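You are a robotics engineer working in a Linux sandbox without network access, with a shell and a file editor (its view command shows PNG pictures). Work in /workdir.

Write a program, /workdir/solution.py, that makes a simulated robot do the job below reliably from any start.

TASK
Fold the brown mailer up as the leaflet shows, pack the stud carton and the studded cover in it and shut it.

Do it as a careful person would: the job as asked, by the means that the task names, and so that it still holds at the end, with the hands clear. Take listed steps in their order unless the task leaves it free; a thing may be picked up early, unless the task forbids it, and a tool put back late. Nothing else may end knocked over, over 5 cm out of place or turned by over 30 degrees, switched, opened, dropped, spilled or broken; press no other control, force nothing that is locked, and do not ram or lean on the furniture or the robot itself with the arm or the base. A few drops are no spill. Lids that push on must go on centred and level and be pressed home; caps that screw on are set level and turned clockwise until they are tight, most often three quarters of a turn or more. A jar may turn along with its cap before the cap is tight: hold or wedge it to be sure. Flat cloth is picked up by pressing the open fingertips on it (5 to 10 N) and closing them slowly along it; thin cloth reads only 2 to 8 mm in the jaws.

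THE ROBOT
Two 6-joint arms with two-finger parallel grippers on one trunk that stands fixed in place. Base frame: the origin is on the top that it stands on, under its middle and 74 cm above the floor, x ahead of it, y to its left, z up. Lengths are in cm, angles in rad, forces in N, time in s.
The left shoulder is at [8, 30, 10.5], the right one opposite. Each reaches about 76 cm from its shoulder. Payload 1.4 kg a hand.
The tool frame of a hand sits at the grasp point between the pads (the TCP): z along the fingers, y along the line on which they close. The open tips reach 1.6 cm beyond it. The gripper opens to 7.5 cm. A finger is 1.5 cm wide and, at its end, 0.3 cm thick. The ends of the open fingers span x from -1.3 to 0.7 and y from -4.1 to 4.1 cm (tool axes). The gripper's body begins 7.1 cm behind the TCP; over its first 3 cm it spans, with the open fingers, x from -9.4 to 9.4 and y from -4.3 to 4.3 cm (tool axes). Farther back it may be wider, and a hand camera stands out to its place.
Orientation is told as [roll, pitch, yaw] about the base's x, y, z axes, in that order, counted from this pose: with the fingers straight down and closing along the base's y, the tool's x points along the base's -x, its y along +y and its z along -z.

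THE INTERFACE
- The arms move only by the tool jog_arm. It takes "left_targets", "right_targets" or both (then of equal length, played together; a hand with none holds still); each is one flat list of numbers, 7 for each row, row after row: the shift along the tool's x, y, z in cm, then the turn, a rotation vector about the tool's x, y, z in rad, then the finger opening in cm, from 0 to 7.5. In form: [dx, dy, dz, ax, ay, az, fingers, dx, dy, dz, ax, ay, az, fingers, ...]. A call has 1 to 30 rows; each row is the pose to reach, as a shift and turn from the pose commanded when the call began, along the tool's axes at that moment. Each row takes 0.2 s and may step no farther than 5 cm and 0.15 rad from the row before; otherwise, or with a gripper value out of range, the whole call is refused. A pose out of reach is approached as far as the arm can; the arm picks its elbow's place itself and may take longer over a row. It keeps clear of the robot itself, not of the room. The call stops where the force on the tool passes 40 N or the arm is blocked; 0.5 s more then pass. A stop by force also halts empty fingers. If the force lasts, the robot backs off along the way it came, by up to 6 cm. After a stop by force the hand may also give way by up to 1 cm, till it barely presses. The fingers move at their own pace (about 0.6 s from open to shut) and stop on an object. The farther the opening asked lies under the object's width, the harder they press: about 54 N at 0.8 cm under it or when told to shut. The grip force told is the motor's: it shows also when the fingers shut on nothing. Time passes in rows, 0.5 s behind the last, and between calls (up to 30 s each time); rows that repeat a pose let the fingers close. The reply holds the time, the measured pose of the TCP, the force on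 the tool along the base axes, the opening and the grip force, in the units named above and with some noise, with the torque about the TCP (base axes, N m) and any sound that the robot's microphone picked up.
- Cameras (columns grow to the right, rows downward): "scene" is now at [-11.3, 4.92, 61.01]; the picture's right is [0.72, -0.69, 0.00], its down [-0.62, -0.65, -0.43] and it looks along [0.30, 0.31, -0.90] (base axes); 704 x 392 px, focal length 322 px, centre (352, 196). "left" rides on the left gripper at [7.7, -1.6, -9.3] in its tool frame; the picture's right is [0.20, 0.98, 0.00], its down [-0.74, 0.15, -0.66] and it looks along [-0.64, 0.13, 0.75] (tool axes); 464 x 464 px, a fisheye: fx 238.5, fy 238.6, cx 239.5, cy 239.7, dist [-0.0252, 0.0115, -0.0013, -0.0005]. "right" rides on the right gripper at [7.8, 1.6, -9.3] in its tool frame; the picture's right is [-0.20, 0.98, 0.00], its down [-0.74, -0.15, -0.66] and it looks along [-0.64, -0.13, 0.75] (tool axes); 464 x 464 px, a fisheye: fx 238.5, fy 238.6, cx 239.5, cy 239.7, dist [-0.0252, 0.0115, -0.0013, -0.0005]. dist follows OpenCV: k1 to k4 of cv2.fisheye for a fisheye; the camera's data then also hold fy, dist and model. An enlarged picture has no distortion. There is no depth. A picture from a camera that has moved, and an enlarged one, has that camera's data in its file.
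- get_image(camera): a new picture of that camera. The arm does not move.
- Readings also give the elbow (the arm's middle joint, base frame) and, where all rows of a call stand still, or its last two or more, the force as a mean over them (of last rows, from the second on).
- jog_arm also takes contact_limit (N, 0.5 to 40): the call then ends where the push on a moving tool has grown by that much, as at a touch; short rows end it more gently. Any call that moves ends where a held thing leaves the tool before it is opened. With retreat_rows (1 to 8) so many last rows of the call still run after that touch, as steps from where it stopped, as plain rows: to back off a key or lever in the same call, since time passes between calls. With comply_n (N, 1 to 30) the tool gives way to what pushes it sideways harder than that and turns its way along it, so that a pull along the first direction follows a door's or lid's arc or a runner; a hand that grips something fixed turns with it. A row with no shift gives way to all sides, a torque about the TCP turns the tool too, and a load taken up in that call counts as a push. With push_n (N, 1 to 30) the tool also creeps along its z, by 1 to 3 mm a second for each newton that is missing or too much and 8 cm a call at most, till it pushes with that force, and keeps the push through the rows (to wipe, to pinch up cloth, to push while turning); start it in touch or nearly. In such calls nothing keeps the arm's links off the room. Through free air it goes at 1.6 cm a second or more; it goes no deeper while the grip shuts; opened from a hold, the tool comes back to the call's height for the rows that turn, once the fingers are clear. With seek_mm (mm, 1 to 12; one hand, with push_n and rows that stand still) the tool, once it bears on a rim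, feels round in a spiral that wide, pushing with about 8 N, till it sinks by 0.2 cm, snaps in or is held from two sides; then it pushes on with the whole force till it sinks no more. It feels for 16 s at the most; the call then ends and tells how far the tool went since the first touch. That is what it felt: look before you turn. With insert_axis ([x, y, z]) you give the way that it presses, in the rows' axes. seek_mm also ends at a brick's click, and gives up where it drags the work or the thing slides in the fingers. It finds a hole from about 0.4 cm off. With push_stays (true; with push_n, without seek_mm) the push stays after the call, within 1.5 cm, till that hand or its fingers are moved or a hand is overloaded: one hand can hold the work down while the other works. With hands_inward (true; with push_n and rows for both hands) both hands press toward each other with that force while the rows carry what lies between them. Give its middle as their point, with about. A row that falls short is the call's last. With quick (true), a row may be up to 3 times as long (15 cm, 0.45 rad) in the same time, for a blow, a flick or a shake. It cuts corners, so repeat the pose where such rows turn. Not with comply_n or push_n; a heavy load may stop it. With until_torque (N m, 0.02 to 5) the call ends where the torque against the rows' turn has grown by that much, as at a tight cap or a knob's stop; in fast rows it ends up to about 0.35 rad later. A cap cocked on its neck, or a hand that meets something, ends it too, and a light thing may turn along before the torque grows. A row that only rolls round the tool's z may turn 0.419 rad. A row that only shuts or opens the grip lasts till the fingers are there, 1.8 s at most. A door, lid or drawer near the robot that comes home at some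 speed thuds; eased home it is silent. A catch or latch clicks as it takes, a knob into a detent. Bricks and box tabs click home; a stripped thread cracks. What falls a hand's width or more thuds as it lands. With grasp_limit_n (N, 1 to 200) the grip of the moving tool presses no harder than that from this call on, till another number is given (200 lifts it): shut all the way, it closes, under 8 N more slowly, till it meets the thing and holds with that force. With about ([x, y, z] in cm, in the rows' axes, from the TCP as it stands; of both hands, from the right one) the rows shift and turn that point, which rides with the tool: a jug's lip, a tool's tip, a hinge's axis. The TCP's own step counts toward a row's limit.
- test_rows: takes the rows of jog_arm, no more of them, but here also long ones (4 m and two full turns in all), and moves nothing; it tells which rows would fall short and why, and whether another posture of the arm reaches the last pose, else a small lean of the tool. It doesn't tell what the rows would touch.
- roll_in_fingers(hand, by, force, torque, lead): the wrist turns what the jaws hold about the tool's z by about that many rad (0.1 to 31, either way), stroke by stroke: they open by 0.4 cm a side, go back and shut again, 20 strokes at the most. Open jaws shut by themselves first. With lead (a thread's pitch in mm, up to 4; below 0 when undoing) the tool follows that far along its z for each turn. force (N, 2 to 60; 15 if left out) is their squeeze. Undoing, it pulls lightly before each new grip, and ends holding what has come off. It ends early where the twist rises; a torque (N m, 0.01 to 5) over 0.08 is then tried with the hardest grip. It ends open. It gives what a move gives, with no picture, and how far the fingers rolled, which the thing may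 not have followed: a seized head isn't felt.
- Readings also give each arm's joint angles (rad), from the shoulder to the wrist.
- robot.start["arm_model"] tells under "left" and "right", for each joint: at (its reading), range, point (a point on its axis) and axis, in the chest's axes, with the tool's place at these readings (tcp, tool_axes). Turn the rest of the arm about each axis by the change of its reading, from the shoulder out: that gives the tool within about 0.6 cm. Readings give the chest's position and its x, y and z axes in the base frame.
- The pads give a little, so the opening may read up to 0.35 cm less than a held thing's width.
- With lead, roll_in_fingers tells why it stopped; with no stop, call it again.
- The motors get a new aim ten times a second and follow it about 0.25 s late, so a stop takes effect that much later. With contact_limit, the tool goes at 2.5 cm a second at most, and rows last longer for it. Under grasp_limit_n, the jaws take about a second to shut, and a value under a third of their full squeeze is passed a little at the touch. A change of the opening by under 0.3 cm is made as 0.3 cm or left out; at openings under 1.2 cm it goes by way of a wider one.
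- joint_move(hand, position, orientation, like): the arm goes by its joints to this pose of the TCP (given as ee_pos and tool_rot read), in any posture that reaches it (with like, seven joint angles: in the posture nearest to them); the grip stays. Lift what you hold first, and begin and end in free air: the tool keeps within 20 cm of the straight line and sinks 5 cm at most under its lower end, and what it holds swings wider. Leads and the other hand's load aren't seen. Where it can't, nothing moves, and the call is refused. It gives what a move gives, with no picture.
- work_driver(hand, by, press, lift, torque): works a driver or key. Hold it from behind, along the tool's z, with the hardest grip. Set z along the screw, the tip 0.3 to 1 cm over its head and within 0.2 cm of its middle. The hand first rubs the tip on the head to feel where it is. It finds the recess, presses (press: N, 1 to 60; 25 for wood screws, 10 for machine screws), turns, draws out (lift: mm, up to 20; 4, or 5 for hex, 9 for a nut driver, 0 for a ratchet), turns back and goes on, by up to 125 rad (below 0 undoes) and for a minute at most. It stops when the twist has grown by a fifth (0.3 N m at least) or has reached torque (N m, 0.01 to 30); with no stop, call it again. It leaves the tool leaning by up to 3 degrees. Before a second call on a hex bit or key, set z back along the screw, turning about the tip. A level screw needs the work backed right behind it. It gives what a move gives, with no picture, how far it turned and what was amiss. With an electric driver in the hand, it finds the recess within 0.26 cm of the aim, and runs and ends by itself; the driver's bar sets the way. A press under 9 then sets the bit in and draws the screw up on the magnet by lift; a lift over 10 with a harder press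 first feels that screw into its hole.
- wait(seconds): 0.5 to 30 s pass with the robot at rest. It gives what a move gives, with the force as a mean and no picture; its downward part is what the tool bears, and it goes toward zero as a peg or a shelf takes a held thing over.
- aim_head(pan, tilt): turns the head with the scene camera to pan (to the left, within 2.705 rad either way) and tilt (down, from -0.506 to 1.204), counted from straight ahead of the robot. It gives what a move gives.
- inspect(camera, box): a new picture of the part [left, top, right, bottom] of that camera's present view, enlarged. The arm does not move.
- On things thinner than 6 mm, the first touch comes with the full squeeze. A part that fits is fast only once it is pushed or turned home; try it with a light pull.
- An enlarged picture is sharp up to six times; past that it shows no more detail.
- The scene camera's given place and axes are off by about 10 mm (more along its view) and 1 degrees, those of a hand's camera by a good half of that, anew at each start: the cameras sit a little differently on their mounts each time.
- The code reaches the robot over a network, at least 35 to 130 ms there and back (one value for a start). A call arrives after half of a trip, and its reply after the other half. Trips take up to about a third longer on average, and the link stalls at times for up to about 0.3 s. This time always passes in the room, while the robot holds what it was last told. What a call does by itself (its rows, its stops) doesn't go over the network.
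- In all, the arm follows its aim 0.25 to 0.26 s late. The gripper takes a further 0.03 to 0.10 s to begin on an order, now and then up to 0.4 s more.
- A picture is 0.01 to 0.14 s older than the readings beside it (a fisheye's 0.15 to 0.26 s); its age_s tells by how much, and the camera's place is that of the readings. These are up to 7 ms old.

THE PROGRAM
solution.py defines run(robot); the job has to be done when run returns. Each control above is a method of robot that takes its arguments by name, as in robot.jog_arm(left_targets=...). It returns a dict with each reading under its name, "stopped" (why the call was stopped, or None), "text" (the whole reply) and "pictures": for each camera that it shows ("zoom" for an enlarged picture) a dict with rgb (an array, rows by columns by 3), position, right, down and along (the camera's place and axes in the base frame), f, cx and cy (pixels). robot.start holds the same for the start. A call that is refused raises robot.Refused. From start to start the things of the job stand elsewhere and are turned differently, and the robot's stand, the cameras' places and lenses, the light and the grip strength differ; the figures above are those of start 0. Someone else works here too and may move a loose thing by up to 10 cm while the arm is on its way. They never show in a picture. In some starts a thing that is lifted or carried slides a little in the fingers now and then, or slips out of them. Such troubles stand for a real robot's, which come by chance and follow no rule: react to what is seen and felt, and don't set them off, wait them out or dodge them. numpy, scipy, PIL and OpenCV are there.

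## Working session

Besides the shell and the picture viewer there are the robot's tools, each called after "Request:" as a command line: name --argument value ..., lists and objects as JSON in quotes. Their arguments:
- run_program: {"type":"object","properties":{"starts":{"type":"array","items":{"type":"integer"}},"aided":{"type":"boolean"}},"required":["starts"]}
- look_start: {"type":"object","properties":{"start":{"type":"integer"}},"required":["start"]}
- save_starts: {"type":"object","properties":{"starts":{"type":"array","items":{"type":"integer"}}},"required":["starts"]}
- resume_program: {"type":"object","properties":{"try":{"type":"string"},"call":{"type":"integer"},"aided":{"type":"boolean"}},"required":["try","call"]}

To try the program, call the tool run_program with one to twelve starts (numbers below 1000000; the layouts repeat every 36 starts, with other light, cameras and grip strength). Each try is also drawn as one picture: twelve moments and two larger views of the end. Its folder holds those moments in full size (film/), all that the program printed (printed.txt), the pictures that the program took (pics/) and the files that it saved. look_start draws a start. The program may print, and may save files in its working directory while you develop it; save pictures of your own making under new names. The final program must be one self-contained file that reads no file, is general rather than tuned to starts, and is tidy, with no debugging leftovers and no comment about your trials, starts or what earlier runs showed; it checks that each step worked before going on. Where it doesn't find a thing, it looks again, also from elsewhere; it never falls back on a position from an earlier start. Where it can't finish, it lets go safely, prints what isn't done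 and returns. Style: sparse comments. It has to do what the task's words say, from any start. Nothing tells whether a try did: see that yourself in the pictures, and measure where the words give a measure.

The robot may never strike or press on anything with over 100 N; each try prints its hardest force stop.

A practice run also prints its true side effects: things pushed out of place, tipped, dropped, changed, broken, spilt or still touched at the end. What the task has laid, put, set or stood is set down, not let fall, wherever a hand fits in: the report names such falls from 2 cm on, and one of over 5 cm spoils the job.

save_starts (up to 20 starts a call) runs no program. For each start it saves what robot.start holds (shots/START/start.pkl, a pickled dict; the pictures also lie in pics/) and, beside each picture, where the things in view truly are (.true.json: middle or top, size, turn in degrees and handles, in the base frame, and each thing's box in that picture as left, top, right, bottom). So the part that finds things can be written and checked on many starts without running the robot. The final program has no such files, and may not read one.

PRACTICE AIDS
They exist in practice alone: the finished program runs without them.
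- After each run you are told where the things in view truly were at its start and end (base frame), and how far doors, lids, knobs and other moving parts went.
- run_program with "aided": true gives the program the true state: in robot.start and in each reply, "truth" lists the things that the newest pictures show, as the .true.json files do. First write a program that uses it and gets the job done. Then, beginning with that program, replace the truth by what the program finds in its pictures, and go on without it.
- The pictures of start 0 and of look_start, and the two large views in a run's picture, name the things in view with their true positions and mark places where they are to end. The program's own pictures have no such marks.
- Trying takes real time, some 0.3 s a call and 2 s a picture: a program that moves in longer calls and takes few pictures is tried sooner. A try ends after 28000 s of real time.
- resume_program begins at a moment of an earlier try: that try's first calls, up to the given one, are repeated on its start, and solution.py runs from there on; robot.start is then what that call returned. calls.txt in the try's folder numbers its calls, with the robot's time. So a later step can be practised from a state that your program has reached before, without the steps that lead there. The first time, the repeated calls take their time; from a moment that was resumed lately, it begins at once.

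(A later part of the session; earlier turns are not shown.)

```bash
cd /workdir; ls; wc -l src/*.py; cat src/10_core.py
```

```text
dev
pics
runs
shots
solution.py
src
start0
states
viz
  355 src/10_core.py
   65 src/15_box.py
  135 src/20_vision.py
   38 src/25_fit.py
   52 src/30_things.py
  248 src/40_job.py
  179 src/45_pack.py
   87 src/48_hold.py
  188 src/50_fold.py
   83 src/60_lid.py
   92 src/70_run.py
 1522 total
"""Folds the roll-end mailer, packs the carton and the cover in it and shuts it."""
import re
import traceback
from contextlib import suppress
from functools import partial

import cv2
import numpy as np
from scipy.optimize import least_squares
from scipy.spatial.distance import cdist
from scipy.spatial.transform import Rotation

UP = np.array([0.0, 0.0, 1.0])
DOWN = np.diag([-1.0, 1.0, -1.0])
TIP = np.array([0.15, 0.0, 1.6])  # fingertips in the tool frame; all poses below are of this point
JOINTS = [0, 1, 3, 4, 5, 6]
FRICTION_LAG = np.radians([0.25, 0.45, 0.6, 0.3, 0.45, 0.4])
OPEN = 7.5
TRUNK_RADIUS = 4.8
FOOT_BALLS = np.array([(0, 0, 0, 4.0), (-3, 0, 0, 3.5), *((6, y, 1, 4) for y in (-37, -30, -23, 23, 30, 37))])
TOUCH = 0.4  # cm a row while meeting something hard
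FINGER_BALLS = [(-0.25, 0.15, -0.5, 0.5), (-0.8, 0.3, -1.7, 0.9), (-0.5, 0.6, -3.5, 1.0), (-2.5, 0.6, -3.5, 1.0),
                (-4.3, 0.8, -5.2, 1.2), (-0.9, 1.0, -5.2, 1.4), (-1, 1.6, -7.2, 1.8), (-4, 1.6, -7.2, 1.7),
                (-7, 1.4, -7.5, 1.5), (-9.3, 1.4, -7.8, 1.4)]
HAND_BALLS = np.array([*((x, y, -9.5, 1.7) for x in (-1, -4.6, -8.3) for y in (-2.9, 0, 2.9)), (-8.5, 0, -11.5, 1.8),
                       (-4.6, 0, -12, 3.1), (-4.6, 0, -15, 3.1), (0, -0.6, -13.8, 1), (2.5, -0.9, -13.5, 1),
                       (5, -1.3, -13.1, 1), (8.2, -1.7, -12.4, 2.1)])


class Failed(Exception):
    pass


class Lost(Failed):
    """What the hand should hold is not in it."""


def turn(vector):
    return Rotation.from_rotvec(vector).as_matrix()


def turn_of(matrix):
    return Rotation.from_matrix(matrix).as_rotvec()


def rx(deg):
    return turn([np.radians(deg), 0, 0])


def ry(deg):
    return turn([0, np.radians(deg), 0])


def rz(deg):
    return turn([0, 0, np.radians(deg)])


def sin(deg):
    return np.sin(np.radians(deg))


def cos(deg):
    return np.cos(np.radians(deg))


def bearing(v):
    return np.degrees(np.arctan2(v[1], v[0]))


def wrap(deg, period=360):
    return (deg + period / 2) % period - period / 2


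def norm(v):
    return np.linalg.norm(v, axis=-1)


def unit(v):
    v = np.asarray(v, float)
    return v / (norm(v)[..., None] + 1e-12)


def vec(*values):
    return np.array(values, float)


def between(key, table):
    """Interpolates a table of rows of numbers."""
    return [np.interp(key, list(table), column) for column in zip(*table.values())]


class Arm:
    """Kinematics of one arm. `fit` holds joint offsets, base error and camera mount error."""

    PRIOR = np.r_[0.01, 0.01, 0.015, [0.035] * 3, 0.7, 0.7, 0.3, [0.012] * 3, [0.5] * 3, [0.008] * 3]

    def __init__(self, name, start):
        model, chest = start["arm_model"][name], np.array(start["chest position"])
        self.name = name
        self.side = 1 if name == "left" else -1
        self.zero = np.array(model["at"])[JOINTS]
        self.limits = np.array(model["range"])[JOINTS].T + [[0.02], [-0.02]]
        self.easy = np.clip(self.limits, [-1.3, -0.6, 0.8, -1.3, 0.5, -2], [1.3, 1.3, 2.8, 1.5, 2.6, 2])
        self.points = np.array(model["point"])[JOINTS] + chest
        self.axes = unit(np.array(model["axis"])[JOINTS])
        self.R0 = turn(turn_of(np.array(model["tool_axes"]).T))
        self.p0 = np.array(model["tcp"]) + chest + self.R0 @ TIP
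        self.base = self.points[0] * [1, 1, 0]
        self.fit = np.zeros(18)
        self.opening = OPEN
        self.sync(start)

    def angles(self, reply):
        return np.array(reply[self.name + "_joint angles"])[JOINTS]

    def reading(self, reply):
        R = Rotation.from_euler("xyz", reply[self.name + "_tool_rot"]).as_matrix() @ DOWN
        return np.array(reply[self.name + "_ee_pos"]) + R @ TIP, R

    def sync(self, reply):
        self.q = self.angles(reply)
        self.lead = np.zeros(6)
        self.commanded = self.reading(reply)

    def chain(self, q):
        R, t, points, axes = np.eye(3), np.zeros(3), [], []
        for point, axis, step in zip(self.points, self.axes, turn(self.axes * (q - self.zero)[:, None])):
            points.append(R @ point + t)
            axes.append(R @ axis)
            R = R @ step
            t = points[-1] - R @ point
        return R @ self.p0 + t, R @ self.R0, np.array(points), np.array(axes)

    def pose(self, q=None):
        p, R, _, _ = self.chain((self.q if q is None else q) + self.fit[:6])
        lean = turn(self.fit[9:12])
        return lean @ (p - self.base) + self.base + self.fit[6:9], lean @ R

    def balls(self, q=None, opening=None):
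        """The arm's shape as spheres: rows of x, y, z and radius."""
        p, R, (_, shoulder, elbow, wrist, _, roll), axes = self.chain((self.q if q is None else q) + self.fit[:6])
        knee = elbow + 0.06 * (wrist - elbow) + 0.22 * np.cross(wrist - elbow, axes[2])
        hub = roll + 3.7 * self.side * axes[5]
        half = (self.opening if opening is None else opening) / 2
        fingers = [(x, side * (y + half), z, r) for x, y, z, r in FINGER_BALLS for side in (1, -1)]
        hand = np.vstack([fingers, HAND_BALLS * [1, self.side, 1, 1]])
        hand[:, :3] = p + hand[:, :3] @ R.T
        links = [(shoulder, elbow, 3.8, 7), (elbow - 1.5 * axes[2], knee - axes[2], 4.2, 2),
                 (elbow + 1.5 * axes[2], knee + axes[2], 4.2, 2), (knee, wrist, 3.9, 8), (wrist, hub, 3.9, 3),
                 (hub, hub + 8 * self.side * axes[4], 3.7, 4)]
        balls = np.vstack([hand] + [np.linspace([*a, r], [*b, r], count) for a, b, r, count in links])
        return balls + [*self.fit[6:9], 0]

    def solve(self, p, R, q=None):
        """Joint readings at which the fingertips truly have this pose, and the miss in cm."""
        lean = turn(self.fit[9:12]).T
        p, R = lean @ (p - self.base - self.fit[6:9]) + self.base, lean @ R
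        if q is None:
            q = vec(-self.side * np.radians(bearing(p - self.base)), 0.4, 1.5, 1.0, 1.57, 0)
        for _ in range(40):
            at, At, points, axes = self.chain(q + self.fit[:6])
            miss = np.r_[p - at, 20 * turn_of(R @ At.T)]
            if norm(miss) < 0.01:
                break
            J = np.vstack([np.cross(axes, at - points).T, 20 * axes.T])
            step = J.T @ np.linalg.solve(J @ J.T + np.eye(6), miss)
            q = np.clip(q + step * min(1, 0.5 / np.abs(step).max()), *self.limits)
        return q, norm(miss)

    def line(self, q, goal, count):
        """Joint rows along the straight line from q to the goal pose."""
        p, R = self.pose(q)
        swing, rows = turn_of(R.T @ goal[1]), []
        for f in np.arange(1, count + 1) / count:
            q, miss = self.solve(p + f * (goal[0] - p), R @ turn(f * swing), q)
            if miss > 1.5:
                raise Failed(f"the {self.name} arm cannot reach {np.round(goal[0], 1)}")
            rows.append(q)
        return rows

    def targets(self, rows):
        """jog_arm numbers for these rows; each joint is led by what friction makes it lag."""
        p0, R0 = self.commanded
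        numbers = []
        for q, opening in rows:
            self.lead = np.clip(self.lead + 2 * (q - self.q), -FRICTION_LAG, FRICTION_LAG)
            self.q, self.opening = q, float(np.clip(opening, 0, OPEN))
            self.commanded = p, R = self.chain(q + self.lead)[:2]
            numbers += [*(R0.T @ (p - R @ TIP - p0) + TIP), *turn_of(R0.T @ R), self.opening]
        return [round(float(x), 5) for x in numbers]


class Rig:
    """Both arms and the cameras, in one calibrated frame."""

    HEAD_PRIOR = np.r_[1.5, 0.7, 0.7, [0.015] * 3]

    def __init__(self, robot):
        self.robot = robot
        self.last = robot.start
        self.left, self.right = self.arms = Arm("left", robot.start), Arm("right", robot.start)
        self.head_fit = np.zeros(6)
        self.gaze = self.overview = None
        self.clicks = 0

    def call(self, control, **arguments):
        reply = getattr(self.robot, control)(**arguments)
        self.last = {**self.last, **reply, "pictures": None}
        self.clicks += str(reply.get("heard")).count("click")
        return reply

    def other(self, arm):
        return self.right if arm is self.left else self.left

    def where(self, arm):
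        return arm.pose(arm.angles(self.last))

    def gap(self, arm):
        return self.last[arm.name + "_opening"]

    def play(self, rows, hold=0, loaded=False, **options):
        """Plays {arm: [(joints, opening), ...]}. Card that shifts in the jaws stops a call; the rest then follows."""
        total = max(len(r) for r in rows.values()) + hold
        rows = {arm: r + r[-1:] * (total - len(r)) for arm, r in rows.items()}
        while any(rows.values()):
            targets = {arm.name + "_targets": arm.targets(r[:30]) for arm, r in rows.items()}
            reply = self.call("jog_arm", **targets, **options)
            stopped = reply["stopped"] or "out of reach" * ("out of reach" in reply["text"])
            if not stopped:
                rows = {arm: r[30:] for arm, r in rows.items()}
                continue
            for arm in rows:
                arm.sync(self.last)
            row = re.search(r"row (\d+).*left the tool", stopped)
            if not row:
                raise Failed(f"a move ended early ({stopped})")
            if loaded:
                raise Lost("it slipped out")
            for arm, r in rows.items():
                (q, opening), *rest = r[int(row[1]) - 1:]
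                rows[arm] = [(x, opening) for x in self.joint_rows(arm, arm.q, q)] + rest

    def go(self, ways, step=1.5, hold=0, **options):
        """Moves {arm: [(place, axes, opening[, step]), ...]} on straight lines, the arms in step."""
        rows = {arm: [(arm.q, arm.opening)] for arm in ways}
        for i in range(max(len(way) for way in ways.values())):
            goals = {arm: way[min(i, len(way) - 1)] for arm, way in ways.items()}
            count = 1
            for arm, goal in goals.items():
                p, R = arm.pose(rows[arm][-1][0])
                pace = (*goal, step)[3]
                count = max(count, norm(goal[0] - p) / pace, abs(goal[2] - rows[arm][-1][1]) / (2 * pace),
                            norm(turn_of(R.T @ goal[1])) / min(0.1, 0.1 * pace))
            count = int(np.ceil(count - 0.01))
            for arm, goal in goals.items():
                q, opening = rows[arm][-1]
                rows[arm] += zip(arm.line(q, goal, count), np.linspace(opening, goal[2], count + 1)[1:])
        self.play({arm: r[1:] for arm, r in rows.items()}, hold, **options)

    def trace(self, arm, way, most=3.0, **options):
        """Follows poses against a spring, leading each by what the soft arm fell short. Returns the last shortfall."""
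        lead = short = np.zeros(3)
        for p, *rest in way:
            self.go({arm: [(p + lead, *rest)]}, **options)
            short = p - self.where(arm)[0]
            lead = np.clip(lead + 0.8 * short, -most, most)
        return short

    def room(self, balls, others):
        """How far these spheres stay from other spheres, the table, the trunk and the leaflet."""
        trunk = norm(balls[:, :2]) - TRUNK_RADIUS
        nearest = np.min([(cdist(balls[:, :3], others[:, :3]) - others[:, 3]).min(1),
                          balls[:, 2], trunk, balls[:, 0] + 4 + 0.3 * balls[:, 2]], 0)
        return (nearest - balls[:, 3]).min()

    def joint_rows(self, arm, a, b):
        poses = [arm.pose(q) for q in np.linspace(a, b, 7)]
        count = max(max(norm(p - P) / 3.5, norm(turn_of(r.T @ R)) / 0.11) for (p, r), (P, R) in zip(poses, poses[1:]))
        return list(np.linspace(a, b, int(6 * count) + 2)[1:])

    def route(self, arm, goal, opening):
        """Joint rows to the goal through free air, by way of other postures if need be."""
        others = np.vstack([self.other(arm).balls() + [0, 0, 0, 1], self.obstacles()])

        def room(q):
            return min(self.room(arm.balls(q, width), others) for width in {opening, arm.opening})

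        ends = [(q, room(q) - 0.3) for q in (arm.q, goal)]

        def free(a, b):
            count = int(np.abs(b - a).max() / 0.05) + 2
            postures = np.linspace(a, b, count)[np.argsort(np.arange(count) * 0.618 % 1)[::-1]]
            return all(room(q) > min(2, *(r + 3 * np.abs(q - end).max() for end, r in ends)) for q in postures)

        way, random = [arm.q, goal], np.random.default_rng(0)
        for spread in np.linspace(0.1, 0.9, 1500):
            if all(free(a, b) for a, b in zip(way, way[1:])):
                return [(q, opening) for a, b in zip(way, way[1:]) for q in self.joint_rows(arm, a, b)]
            shares = np.sort(random.uniform(0, 1, (1 + (spread > 0.25), 1)), 0)
            detour = random.normal(0, spread, 6) + random.normal(0, spread / 3, (len(shares), 6))
            way = [arm.q, *np.clip(arm.q + shares * (goal - arm.q) + detour, *arm.easy), goal]
        raise Failed(f"no free way was found for the {arm.name} arm")

    def swing(self, goals):
        """Moves {arm: (place, axes, opening)} through free air, one arm after the other."""
        for arm, (p, R, opening, *_) in goals.items():
            q, miss = arm.solve(p, R)
            if miss > 1.5:
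                raise Failed(f"the {arm.name} arm cannot reach {np.round(p, 1)}")
            if np.abs(q - arm.q).max() > 0.01 or opening != arm.opening:
                self.play({arm: self.route(arm, q, opening)})

    def shifted(self, arm, by, opening=None):
        p, R = arm.pose()
        return p + by, R, arm.opening if opening is None else opening

    def raised(self, arm, z, opening=None):
        return self.shifted(arm, (z - arm.pose()[0][2]) * UP, opening)

    def aim(self, point):
        """Turns the head to a point and returns its new view."""
        offset = point - vec(-10, 0, 61)
        tilt = np.arctan2(-offset[2], norm(offset[:2]))
        self.call("aim_head", pan=float(np.radians(bearing(offset))), tilt=float(min(tilt, 1.2)))
        self.gaze, self.overview = point, self.picture()
        return self.overview

    def picture(self, camera="scene", box=None):
        if box is None:
            data = self.call("get_image", camera=camera)["pictures"][camera]
        else:
            data = self.call("inspect", camera=camera, box=[int(b) for b in box])["pictures"]["zoom"]
        view = View(data, camera, self.last)
        view.p, view.R = self.camera_pose(view)
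        return view

    def close_up(self, point, half):
        """An enlarged picture by the head camera of what lies within `half` cm of a point."""
        view = self.overview
        pixel, size = view.project(point), view.f[0] * half / ((point - view.p) @ view.R[:, 2])
        return self.picture(box=np.clip([pixel - size, pixel + size], 0, view.rgb.shape[1::-1]).ravel())

    def camera_pose(self, view):
        p, R = view.told
        if view.camera == "scene":
            pan, tilt = np.degrees(view.reply["head pan, tilt"])
            head = rz(pan) @ ry(tilt)
            return p + head @ self.head_fit[:3], turn(head @ self.head_fit[3:]) @ R
        arm = getattr(self, view.camera)
        read_p, read_R = arm.reading(view.reply)
        true_p, true_R = arm.pose(arm.angles(view.reply))
        return (true_p + true_R @ (read_R.T @ (p - read_p) + arm.fit[12:15]),
                true_R @ turn(arm.fit[15:]) @ read_R.T @ R)
```

```bash
cd /workdir; cat src/15_box.py src/60_lid.py src/70_run.py; cat dev/t_lid.py; cat dev/h.py; cat dev/s_all.py
```

```text
THICK = 0.3


def blank_panels():
    """Name: parent, a point and the direction of its crease, and its outline on the flat blank.

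    X runs from the floor's middle toward the lid, Y to the left. Paired panels are named (kind, side).
    """
    def both(*points):
        return [*points, *((x, -y) for x, y in points[::-1])]

    ear = [(12.05, 10.5), (11.8, 13.74), (10.46, 16.24), (6.88, 16.24), (6.48, 15.85), (6.48, 10.5)]
    panels = {
        "floor": (None, (0, 0), (0, 1), both((-6.15, 10.83), (6.15, 10.83))),
        "front": ("floor", (-6.15, 0), (0, 1), both((-12.28, 10.5), (-6.15, 10.5))),
        "back": ("floor", (6.15, 0), (0, -1), both((6.15, 10.5), (12.24, 10.5))),
        "lid": ("back", (12.24, 0), (0, -1), both((12.24, 9.7), (24.26, 9.7))),
        "flap": ("lid", (24.26, 0), (0, -1), both((24.26, 9.22), (27.5, 9.22), (28.6, 8.93), (29.4, 8.12), (29.7, 7)))}
    for side in (1, -1):
        for kind, parent, y, outline in [
                ("front ear", "front", 10.5, [(-x, y) for x, y in ear]),
                ("back ear", "back", 10.5, ear),
                ("outer", "floor", 10.83, [(-6.24, 10.83), (-6.24, 16.94), (6.24, 16.94), (6.24, 10.83)]),
                ("top", ("outer", side), 16.94, [(-5.9, 16.94), (-5.9, 17.6), (5.9, 17.6), (5.9, 16.94)]),
                ("inner", ("top", side), 17.6, [(-5.88, 17.6), (-5.67, 23.5), (5.67, 23.5), (5.88, 17.6)]),
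                ("wing", "lid", 9.7, [(12.6, 9.7), (12.75, 10.67), (13.35, 11.8), (14.25, 12.7), (15.9, 13.85),
                                      (17.65, 14.85), (21.8, 14.85), (23.62, 9.7)])]:
            panels[kind, side] = parent, (0, side * y), (side, 0), [(x, side * y) for x, y in outline]
    return panels


PANELS = blank_panels()


def placed(points, place):
    """Points of a thing's own frame in the base frame; place is x, y and yaw in degrees."""
    return np.asarray(points, float) @ rz(place[2]).T + vec(place[0], place[1], 0)


def lifted(points, z=0.0):
    return np.c_[points, np.full(len(points), z)]


def panel_frames(place, folds):
    """For each panel the turn and shift that carry it from the flat blank to where it is."""
    frames = {None: (rz(place[2]), vec(place[0], place[1], 0))}
    turns = turn([np.radians(folds.get(name, 0)) * vec(*axis, 0) for name, (_, _, axis, _) in PANELS.items()])
    for (name, (parent, point, _, _)), step in zip(PANELS.items(), turns):
        (R, t), point = frames[parent], vec(*point, THICK / 2)
        frames[name] = R @ step, t + R @ (point - step @ point)
    return frames


def panel_points(outline, spacing=1.4):
    """Points that cover a convex outline."""
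    outline = np.array(outline)
    rim = np.vstack([np.linspace(a, b, int(norm(b - a) / spacing) + 1, endpoint=False)
                     for a, b in zip(outline, np.roll(outline, -1, 0))])
    return lifted(np.vstack([rim + share * (rim.mean(0) - rim) for share in (0, 0.35, 0.7)]), THICK / 2)


PANEL_POINTS = {name: panel_points(panel[3]) for name, panel in PANELS.items()}



    def fold_flap(self, hand):
        """Takes the upright flap by its end and turns it forward."""
        def at(angle, opening=0.0, y=6.8, step=1.0):
            R, t = panel_frames((0, 0, 0), {**self.folds, "flap": angle})["flap"]
            return self.on(hand, R @ vec(27.3, y, THICK / 2) + t, ry(-angle) @ upright(-90, 90, 90), opening, step)

        self.bring(self.other(hand), LID_PLACE * [1, hand.side, hand.side])
        begin = self.folds.get("flap", 0)
        self.approach({hand: at(begin, 6, 13)})
        self.go({hand: [at(begin, 6), at(begin, step=0.6)]}, hold=2)
        self.tip(hand, 0, "clasped")
        self.check_grip(hand)
        self.trace(hand, [at(angle) for angle in (25, 50, 75, 95, 112) if angle > begin], 1.5)
        self.call("wait", seconds=5)
        self.tip(hand, 0, "turned"); self.snap(half=18)
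        self.go({hand: [at(95), at(75), at(70, 3.5), at(70, 3.5, 14, 2)]})
        self.folds["flap"] = 65
        self.rest(hand)

    def fold_wing(self, hand):
        """Sweeps a wing forward with one finger and pinches it against the lid, so that it springs back square."""
        def at(angle, opening, out=0.0, step=1.0):
            folds = {**self.folds, "lid": lid + max(0, 10 * sin(1.7 * angle)), ("wing", 1): angle}
            R, t = panel_frames((0, 0, 0), folds)["wing", 1]
            axes = ry(-lid) @ rz(np.interp(angle, (45, 110), (25, 0))) @ upright(-90, 83, 90)
            return self.on(hand, R @ vec(17.8, 13.7 + out, -0.15) + t, axes, opening, step, -1)

        def pinch(y, opening, behind=0.0, step=0.4):
            R, t = panel_frames((0, 0, 0), self.folds)["lid"]
            return self.on(hand, R @ vec(18.1, y, -behind) + t, ry(-lid) @ upright(-96, 89, 84), opening, step, 1)

        self.bring(self.other(hand), LID_PLACE * [1, hand.side, hand.side])
        lid = self.folds["lid"]
        self.approach({hand: at(-28, 2, 4)})
        self.go({hand: [at(angle, np.clip(2 + angle / 20, 2, 6)) for angle in np.linspace(-28, 110, 8)]})
        self.tip(hand, -1, "poked")
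        self.trace(hand, [at(110, 5), at(130, 3.7, step=0.5), pinch(6.3, 2.9), pinch(4.2, 2.65)], 1.5)
        self.call("wait", seconds=6)
        self.tip(hand, 1, f"pinched {self.last[hand.name + '_finger_force']}")
        self.go({hand: [pinch(y, OPEN, 0.7, 1.5) for y in (7, 13)]})
        self.folds["wing", hand.side] = 90
        self.rest(hand)

    def shut_lid(self, hand):
        """Pinches the flap toward the lid, and turns both down until the flap is behind the front wall."""
        def pinch(lid, flap, press=0.0):
            frames = panel_frames((0, 0, 0), {**self.folds, "lid": lid, "flap": flap})
            a, b = (frames[name][0] @ vec(x, 1, 0) + frames[name][1] for name, x in (("lid", 20.3), ("flap", 28)))
            axes = ry(-bearing((a - b)[::2])) @ upright(-90, 44, 90)
            return self.on(hand, (a + b) / 2 - press * UP, axes, norm(a - b), 0.6)

        def astride(lid, behind, below, opening, step=1.0):
            R, t = panel_frames((0, 0, 0), {**self.folds, "lid": lid})["lid"]
            return self.on(hand, R @ vec(24.26, 1, 0) + t + (behind, 0, -below), upright(-90, 44, 90), opening, step, 1)

        self.lay(self.other(hand), LID_PLACE, 3)
        begin = self.folds["lid"]
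        self.approach({hand: astride(begin, 1.4, -4.7, 5.3)})
        self.go({hand: [astride(begin, 1.4, 1, 5.3)]})
        self.trace(hand, [pinch(begin, 108), pinch(begin + 3, 120), pinch(begin + 6, 130)], 1.5)
        self.tip(hand, 1, f"seated {self.last[hand.name + '_finger_force']}")
        self.trace(hand, [pinch(lid, 130, 0.3 * (lid < 40)) for lid in np.linspace(begin + 14, 73, 7)], 2)
        self.tip(hand, 1, "down")
        self.go({hand: [pinch(76, 100), astride(82, 4.3, 0.5, 6.5, 0.7), astride(90, 4.3, 0.4, 6.5, TOUCH)]})
        self.call("wait", seconds=4)
        self.tip(hand, 1, "pressed")
        self.go({hand: [self.shifted(hand, 2 * UP), astride(25, 0, -6, 7, 2)]})
        self.rest(hand)

    def press_lid(self, hand):
        def at(z, step=1.5):
            return self.on(hand, (-3.8, 0, z), upright(-40, 15, 140), 0, step)

        self.approach({hand: at(11.5)})
        self.go({hand: [at(8), at(4.9, TOUCH)]})
        self.call("wait", seconds=5)
        self.tip(hand, 0, "home")
        height = self.where(hand)[0][2]
        self.go({hand: [at(11.5)]})
        self.rest(hand)
        if height > 6.6:
            raise Failed("the lid does not go down")

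    def stand_back(self):
        """Opens the jaws and backs both hands away, one that holds the box last."""
        for arm in sorted(self.arms, key=lambda arm: arm in self.grips):
            if arm in self.grips:
                with suppress(Failed):
                    self.go({arm: [self.holding(arm, step=0.3)]})
                    self.let_go(arm)
            self.grips.pop(arm, None)
            p, R = self.where(arm)
            if norm(p - self.rest_pose(arm)[0]) > 3:
                opening = max(self.gap(arm) + 1, 3)
                with suppress(Failed):
                    self.go({arm: [(p, R, opening), (p - 6 * R[:, 2] + UP, R, opening)]}, grasp_limit_n=200)
                self.rest(arm)

    def fold(self, what, step, hand, creases=None, slack=0):
        self.unfinished = what
        if not any(self.attempt(step, hand, creases or {}, slack) for _ in range(4)):
            raise Failed("it did not work in four attempts")

    def attempt(self, step, hand, creases, slack):
        """Does a step, and tells whether the head camera then sees the creases within `slack` of these angles."""
        self.mark("begin " + self.unfinished)
        guesses = [{name: angle + share * (self.folds.get(name, 0) - angle) for name, angle in creases.items()}
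                   for share in ((0, 0.5, 1) if creases else (0,))]
        try:
            step(hand)
        except Failed:
            self.log("FAILED", traceback.format_exc()[-400:])
            self.stand_back()
            self.look(*reversed(guesses))
            return False
        self.look(*guesses)
        return all(self.folds[name] > angle - slack for name, angle in creases.items())

    def prepare(self):
        """Measures the robot and the table, clears the work area and lays the blank square in it."""
        self.rest()
        self.measure(5)
        for name in THINGS:
            self.locate_thing(name)
        reach = max(30, *(place[1] + 2.5 for place in self.things.values()))
        self.table = vec(self.feel_edge(0, 32, 54, range(-32, 33, 4)),
                         reach if reach > 42 else self.feel_edge(1, reach, 44, range(22, 31, 2)))
        self.mark(f"table {self.table}")
        for name in sorted(THINGS, key=lambda name: -self.things[name][1]):
            self.park(name)
        self.look()
        self.mark("parked")
        self.square_blank(WORK_PLACE)
        self.measure(7)

    def fold_tray(self):
        self.fold("raising the front wall", self.raise_front, self.right, {"front": 72}, 22)
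        self.fold("creasing the front wall", self.crease_front, self.right)
        self.fold("raising the back wall", self.raise_back, self.left, {"back": 80}, 14)
        for hand in (self.right, self.left):
            self.fold(f"folding the {hand.name} ears", self.fold_ears, hand, {("back ear", hand.side): 78}, 30)
        for hand in (self.left, self.right):
            walls = {("outer", hand.side): 50, ("top", hand.side): 25}
            self.fold(f"raising the {hand.name} side wall", self.raise_side, hand, walls, 28)
        for hand in (self.right, self.left):
            self.fold(f"rolling the {hand.name} side wall", self.roll_side, hand)

    def fill(self):
        for name, y in (("carton", -3.9), ("cover", 3.9)):
            self.unfinished = f"packing the {name}"
            self.mark("begin " + self.unfinished)
            self.pack(name, y)

    def shut(self):
        self.folds["lid"] = 0
        self.fold("folding the right wing", self.fold_wing, self.right, {("wing", -1): 90}, 20)
        self.fold("folding the tuck flap", self.fold_flap, self.left, {"flap": 63}, 18)
        self.fold("folding the left wing", self.fold_wing, self.left, {("wing", 1): 90}, 20)
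        self.fold("tucking the lid in", self.shut_lid, self.left, {"lid": 86, "flap": 93}, 14)
        self.fold("pressing the lid home", self.press_lid, self.left, {"lid": 91}, 10)


def run(robot):
    job = Job(robot)
    try:
        job.prepare()
        job.fold_tray()
        job.fill()
        job.shut()
        print("The mailer is folded, packed and shut.")
    except (Failed, robot.Refused) as failure:
        print(f"Not done: {job.unfinished} and all that follows ({failure}).")
        with suppress(Failed, robot.Refused):
            job.stand_back()
import sys; sys.path[:0]=['/workdir/dev','/workdir']
from fake import *
import io,contextlib
def go(muf=.72,err=(0,0),mu=.5,k=1.7,fl=.33,verbose=0,fn='shut_lid',ang={}):
    r,j=dry(box=(*LID_PLACE,),muf=muf,mu=mu,angles={**TRAY,'lWG':90,'rWG':90,'FLAP':63,**ang},items=((LID_PLACE[0]+.5,-10,6,.3),(LID_PLACE[0],-2,6,.3)),edge=50)
    m=r.m
    for n in('BW','FW'): m.jnt_stiffness[m.joint(n).id]*=40; m.dof_damping[m.joint(n).dofadr[0]]*=5
    for n in('LID','FLAP'): m.jnt_stiffness[m.joint(n).id]*=k
    r.peak=fl; m.dof_solimp[m.joint('LID').dofadr[0],:2]=.9999; m.dof_solref[m.joint('LID').dofadr[0],0]=.004
    j.look=lambda *a:0; j.unmoved=lambda:True; j.box=j.box+[err[0],0,0]; j.left.fit[8]=err[1]; j.locked=list(j.arms)
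    out=[]; g=j.go
    def go(*a,**kw):
        g(*a,**kw); out.append('%d/%d'%(j.T['LID']['now'],j.T['FLAP']['now']))
    j.go=go; j.verbose=verbose
    with contextlib.redirect_stdout(sys.stdout if verbose else io.StringIO()):
        try: (getattr(Job,fn) if isinstance(fn,str) else fn)(j,j.left)
        except Failed as e: out.append(str(e))
    print(muf,err,mu,k,fl,' '.join(out),'slid %.1f'%(j.tbox()[0]-LID_PLACE[0]))
    return r,j
if __name__=='__main__':
    for muf in(.45,.72,1.2):
        for err in((0,0),(.6,.6),(-.6,-.6),(.6,-.6),(-.6,.6)): go(muf,err)
    go(mu=.3,fl=.2); go(k=1,fl=0); go(k=3,fl=.05)
import sys,glob,pickle,hashlib,os,time,traceback,importlib
sys.path.insert(0,'/workdir/dev')
_src=''.join(open(f).read() for f in sorted(glob.glob('/workdir/src/*.py')))
if not os.path.exists('/workdir/dev/sol.py') or open('/workdir/dev/sol.py').read()!=_src:
    open(f'/workdir/dev/sol.{os.getpid()}','w').write(_src); os.replace(f'/workdir/dev/sol.{os.getpid()}','/workdir/dev/sol.py')
sys.dont_write_bytecode=True; importlib.invalidate_caches()
import sol
from sol import *
np.set_printoptions(precision=2,suppress=True,linewidth=200)
SH={'front wall':'FW','back wall':'BW','left front ear':'lFE','right front ear':'rFE','left back ear':'lBE','right back ear':'rBE','left outer wall':'lOW','right outer wall':'rOW','left wall top':'lWT','right wall top':'rWT','left inner wall':'lIW','right inner wall':'rIW','lid':'LID','left lid wing':'lWG','right lid wing':'rWG','tuck flap':'FLAP','brown mailer':'box'}
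PN={'FW':'front','BW':'back','LID':'lid','FLAP':'flap',**{c+a:(b,g) for c,g in(('l',1),('r',-1)) for a,b in dict(FE='front ear',BE='back ear',OW='outer',WT='top',IW='inner',WG='wing').items()}}
def key(r): return hashlib.md5(repr([r['time'],list(r['left_joint angles']),list(r['right_joint angles'])]).encode()).hexdigest()[:12]
def _gs(s):
    return {k:v for k,v in s.__dict__.items() if not (isinstance(v,np.ndarray) and v.size>5000)}
View.__getstate__=_gs
class Dev(Job):
    def __init__(s,robot,state=None):
        if 'arm_model' in robot.start and robot.start['time']<0.5:
            super().__init__(robot); s.n=0; s.T={}; s.truth(robot.start)
        else:
            f=f'/workdir/states/{key(robot.start)}.pkl'
            if state or not os.path.exists(f):
                st=os.getcwd().split('start')[-1]
                c=[(abs(float(g.split('_')[-1][:-4])-robot.start['time']),-os.path.getmtime(g),g) for g in glob.glob(f'/workdir/states/s{st}_*.pkl')]
                f=min(c)[2]; print('nearest state',f,robot.start['time'])
            s.__dict__.update(pickle.load(open(f,'rb'))); s.robot=robot; s.last=robot.start
            for k in ('folds','things','grips'): s.__dict__.setdefault(k,{})
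            s.__dict__.setdefault('clicks',0); s.__dict__.setdefault('locked',[]); s.__dict__.setdefault('thwarted',[]); s.__dict__.setdefault('doubted',None); s.overview.rgb=np.zeros((392,704,3),np.uint8)
            for a in s.arms: a.easy=np.clip(a.limits, [-1.3, -0.6, 0.8, -1.3, 0.5, -2], [1.3, 1.3, 2.8, 1.5, 2.6, 2])
    def truth(s,r):
        for t in r.get('truth') or []:
            n=t['name'].replace('brown mailer ',''); s.T[SH.get(n,n)]=t
    def call(s,c,**a):
        s.n+=1; r=super().call(c,**a); s.truth(r)
        s.watch(c)
        if r['stopped']: print(f'   [{s.n}] STOP',r['stopped'])
        elif c=='jog_arm':
            x=[l for l in r['text'].split('\n') if l and not l.startswith(('left_','right_','time','chest','head','left joint','right joint','stops so','hardest'))]
            if x and x!=getattr(s,'_x',None): print(f'   [{s.n}] TXT',str(x)[:400])
            s._x=x
        return r
    def watch(s,c):
        now={n:s.titem(n) for n in THINGS}; now['box']=s.tbox() if 'box' in s.T else None; was=s.__dict__.get('was',{})
        for n,p in now.items():
            if p is not None and was.get(n) is not None and norm((p-was[n])[:2])>1.5 and min(s.where(a)[0][2] for a in s.arms)>4.5 and s.__dict__.get('wasz',0)>4.5: print(f'   [{s.n}] MOVED',n,was[n],p)
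        s.was=now; s.wasz=min(s.where(a)[0][2] for a in s.arms)
    def cheat(s):
        s.box=s.tbox(); s.folds={v:s.T[k]['now'] for k,v in PN.items() if k in s.T}
    def look(s,*g):
        b0,f0=s.box.copy(),dict(s.folds); t=time.process_time(); m=super().look(*g); v,c=s.__dict__.pop('seen')
        tf={n:s.T[k]['now'] for k,n in PN.items() if k in s.T}; e=s.box-s.tbox(); e[2]=wrap(e[2])
        im=v.rgb.copy(); cv2.drawContours(im,cv2.findContours(np.uint8(silhouette(v,s.box,s.folds)),1,1)[0],-1,(0,255,0)); s.save(im,'L')
        pickle.dump(dict(data=dict(rgb=v.rgb,position=v.p,right=v.R[:,0],down=v.R[:,1],along=v.R[:,2],f=v.f[0],cx=v.centre[0],cy=v.centre[1]),clear=c>0,b0=b0,f0=f0,g=g,tb=s.tbox(),tf=tf),open(f'look{s.n:03d}.pkl','wb'))
        NP={n:k for k,n in PN.items()}
        s.log('LOOK %.3f'%m,'err',e,'moved',s.box-b0,' '.join(f'{NP[n]}={a:.0f}/{tf.get(n,0):.0f}' for n,a in s.folds.items() if a!=f0.get(n)),'%.1fs'%(time.process_time()-t)); s.keep()
        if getattr(s,'help',0) and (norm(e[:2])>1.2 or abs(e[2])>4): s.cheat(); print('   CHEAT')
        return m
    def play(s,rows,*a,**k):
        n=max(map(len,rows.values())); c=t=o=99
        for i in range(n):
            L,R=[x.balls(*rows[x][min(i,len(rows[x])-1)]) if x in rows else x.balls() for x in s.arms]
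            c=min(c,(cdist(L[:,:3],R[:,:3])-L[:,3:]-R[:,3]).min()); B=np.vstack([L,R]); t=min(t,(np.hypot(np.maximum(norm(B[:,:2])-4.8,0),np.maximum(B[:,2]-12,0))-B[:,3]).min())
            for b in (L,R): H=np.vstack([b[:36],b[-7:]]); o=min(o,(cdist(H[:,:3],b[36:43,:3])-b[36:43,3]-H[:,3:]).min())
        if c<0.3 or t<0 or o<2: print(f'   [{s.n+1}] TIGHT arms {c:.1f} trunk {t:.1f} own {o:.1f}')
        return super().play(rows,*a,**k)
    def go(s,w,*a,**k):
        super().go(w,*a,**k)
        if getattr(s,'verbose',0): s.tip(list(w)[0],s.verbose if s.verbose!=2 else 0,'.')
    def swing(s,g):
        super().swing(g)
        for a in g:
            d=s.where(a)[0]-a.pose()[0]
            if norm(d)>.6: print(f'   [{s.n}] SAG {a.name[0]}',d,np.degrees(a.angles(s.last)-a.q))
    def log(s,*a): print(f'[{s.n}]',*a)
    def keep(s):
        if 'start' not in os.getcwd(): return
        d={k:v for k,v in s.__dict__.items() if k not in('robot','last','snap','verbose')}
        f=f'/workdir/states/{key(s.last)}.pkl'; pickle.dump(d,open(f,'wb'))
        g=f"/workdir/states/s{os.getcwd().split('start')[-1]}_{s.last['time']}.pkl"
        if os.path.lexists(g): os.remove(g)
        os.symlink(f,g)
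    def mark(s,tag): s.show('MARK '+tag+' t=%.0f'%s.last['time'])
    def titem(s,n):
        t=s.T.get({'carton':'stud carton','cover':'studded cover'}[n]); return t and vec(*t['centre'][:2],t['yaw'])
    def miss(s,n,p):
        t=s.titem(n); return '' if t is None else 'err %.1f %.1f %.0f'%(*(p-t)[:2],wrap(p[2]-t[2],180))
    def tbox(s):
        m=s.T['box']; return vec(*m['centre'][:2],wrap(m['yaw']+90))
    def show(s,tag=''):
        s.keep()
        if 'box' not in s.T: return s.log(tag)
        m=s.T['box']
        s.log(tag,'box',s.tbox(),f"tilt {m['tilt']}" if m.get('tilt') else '',' '.join(f"{k}={s.T[k]['now']:.0f}" for k in SH.values() if k in s.T and abs(s.T[k].get('now',0))>=1.5))
    def rep(s,a):
        p,R=s.where(a); c,C=a.pose()
        print(f'     {a.name[0]} p',p,'dp',p-c,'dR',np.degrees(turn_of(R@C.T)).round(1),'F',s.last[a.name+'_ft_force'],'op',s.gap(a))
    def tip(s,a,f=0,tag=''):
        p,R=s.where(a); t=(p+a.side*f*R[:,1]*s.gap(a)/2-[*s.box[:2],0])@rz(s.box[2])*[1,a.side,1]
        s.show(f"{tag} tip {t} F{s.last[a.name+'_ft_force']} op {s.gap(a)}")
    def snap(s,P=None,half=14,tag=None):
        if not hasattr(s,'cam') or s.cam[0]!=list(s.last['head pan, tilt']): s.cam=list(s.last['head pan, tilt']),s.picture()
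        v=s.cam[1]; P=placed((0,0,3),s.box) if P is None else np.array(P,float)
        q=v.project(P); k=v.f[0]/((P-v.p)@v.R[:,2])*half
        z=s.picture(box=[max(0,q[0]-k*1.5),max(0,q[1]-k),min(704,q[0]+k*1.5),min(392,q[1]+k)]); s.save(z,tag); return z
    def save(s,v,tag=None):
        cv2.imwrite(f'v{s.n:03d}{tag or ""}.png',(v.rgb if isinstance(v,View) else v)[...,::-1])
def dev(f):
    def run(robot):
        sys.stdout=open('log.txt','w',buffering=1); j=Dev(robot)
        try: f(j)
        except Exception: print(traceback.format_exc()[-900:])
    return run
import sys; sys.path.insert(0,'/workdir/dev')
from h import *
def main(j):
    j.snap=lambda *a,**k:None
    j.prepare(); j.mark(f'{len(j.sightings)} {j.res[42:].std():.2f}')
    j.fold_tray(); j.fill(); j.shut(); j.mark('done')
run=dev(main)
```

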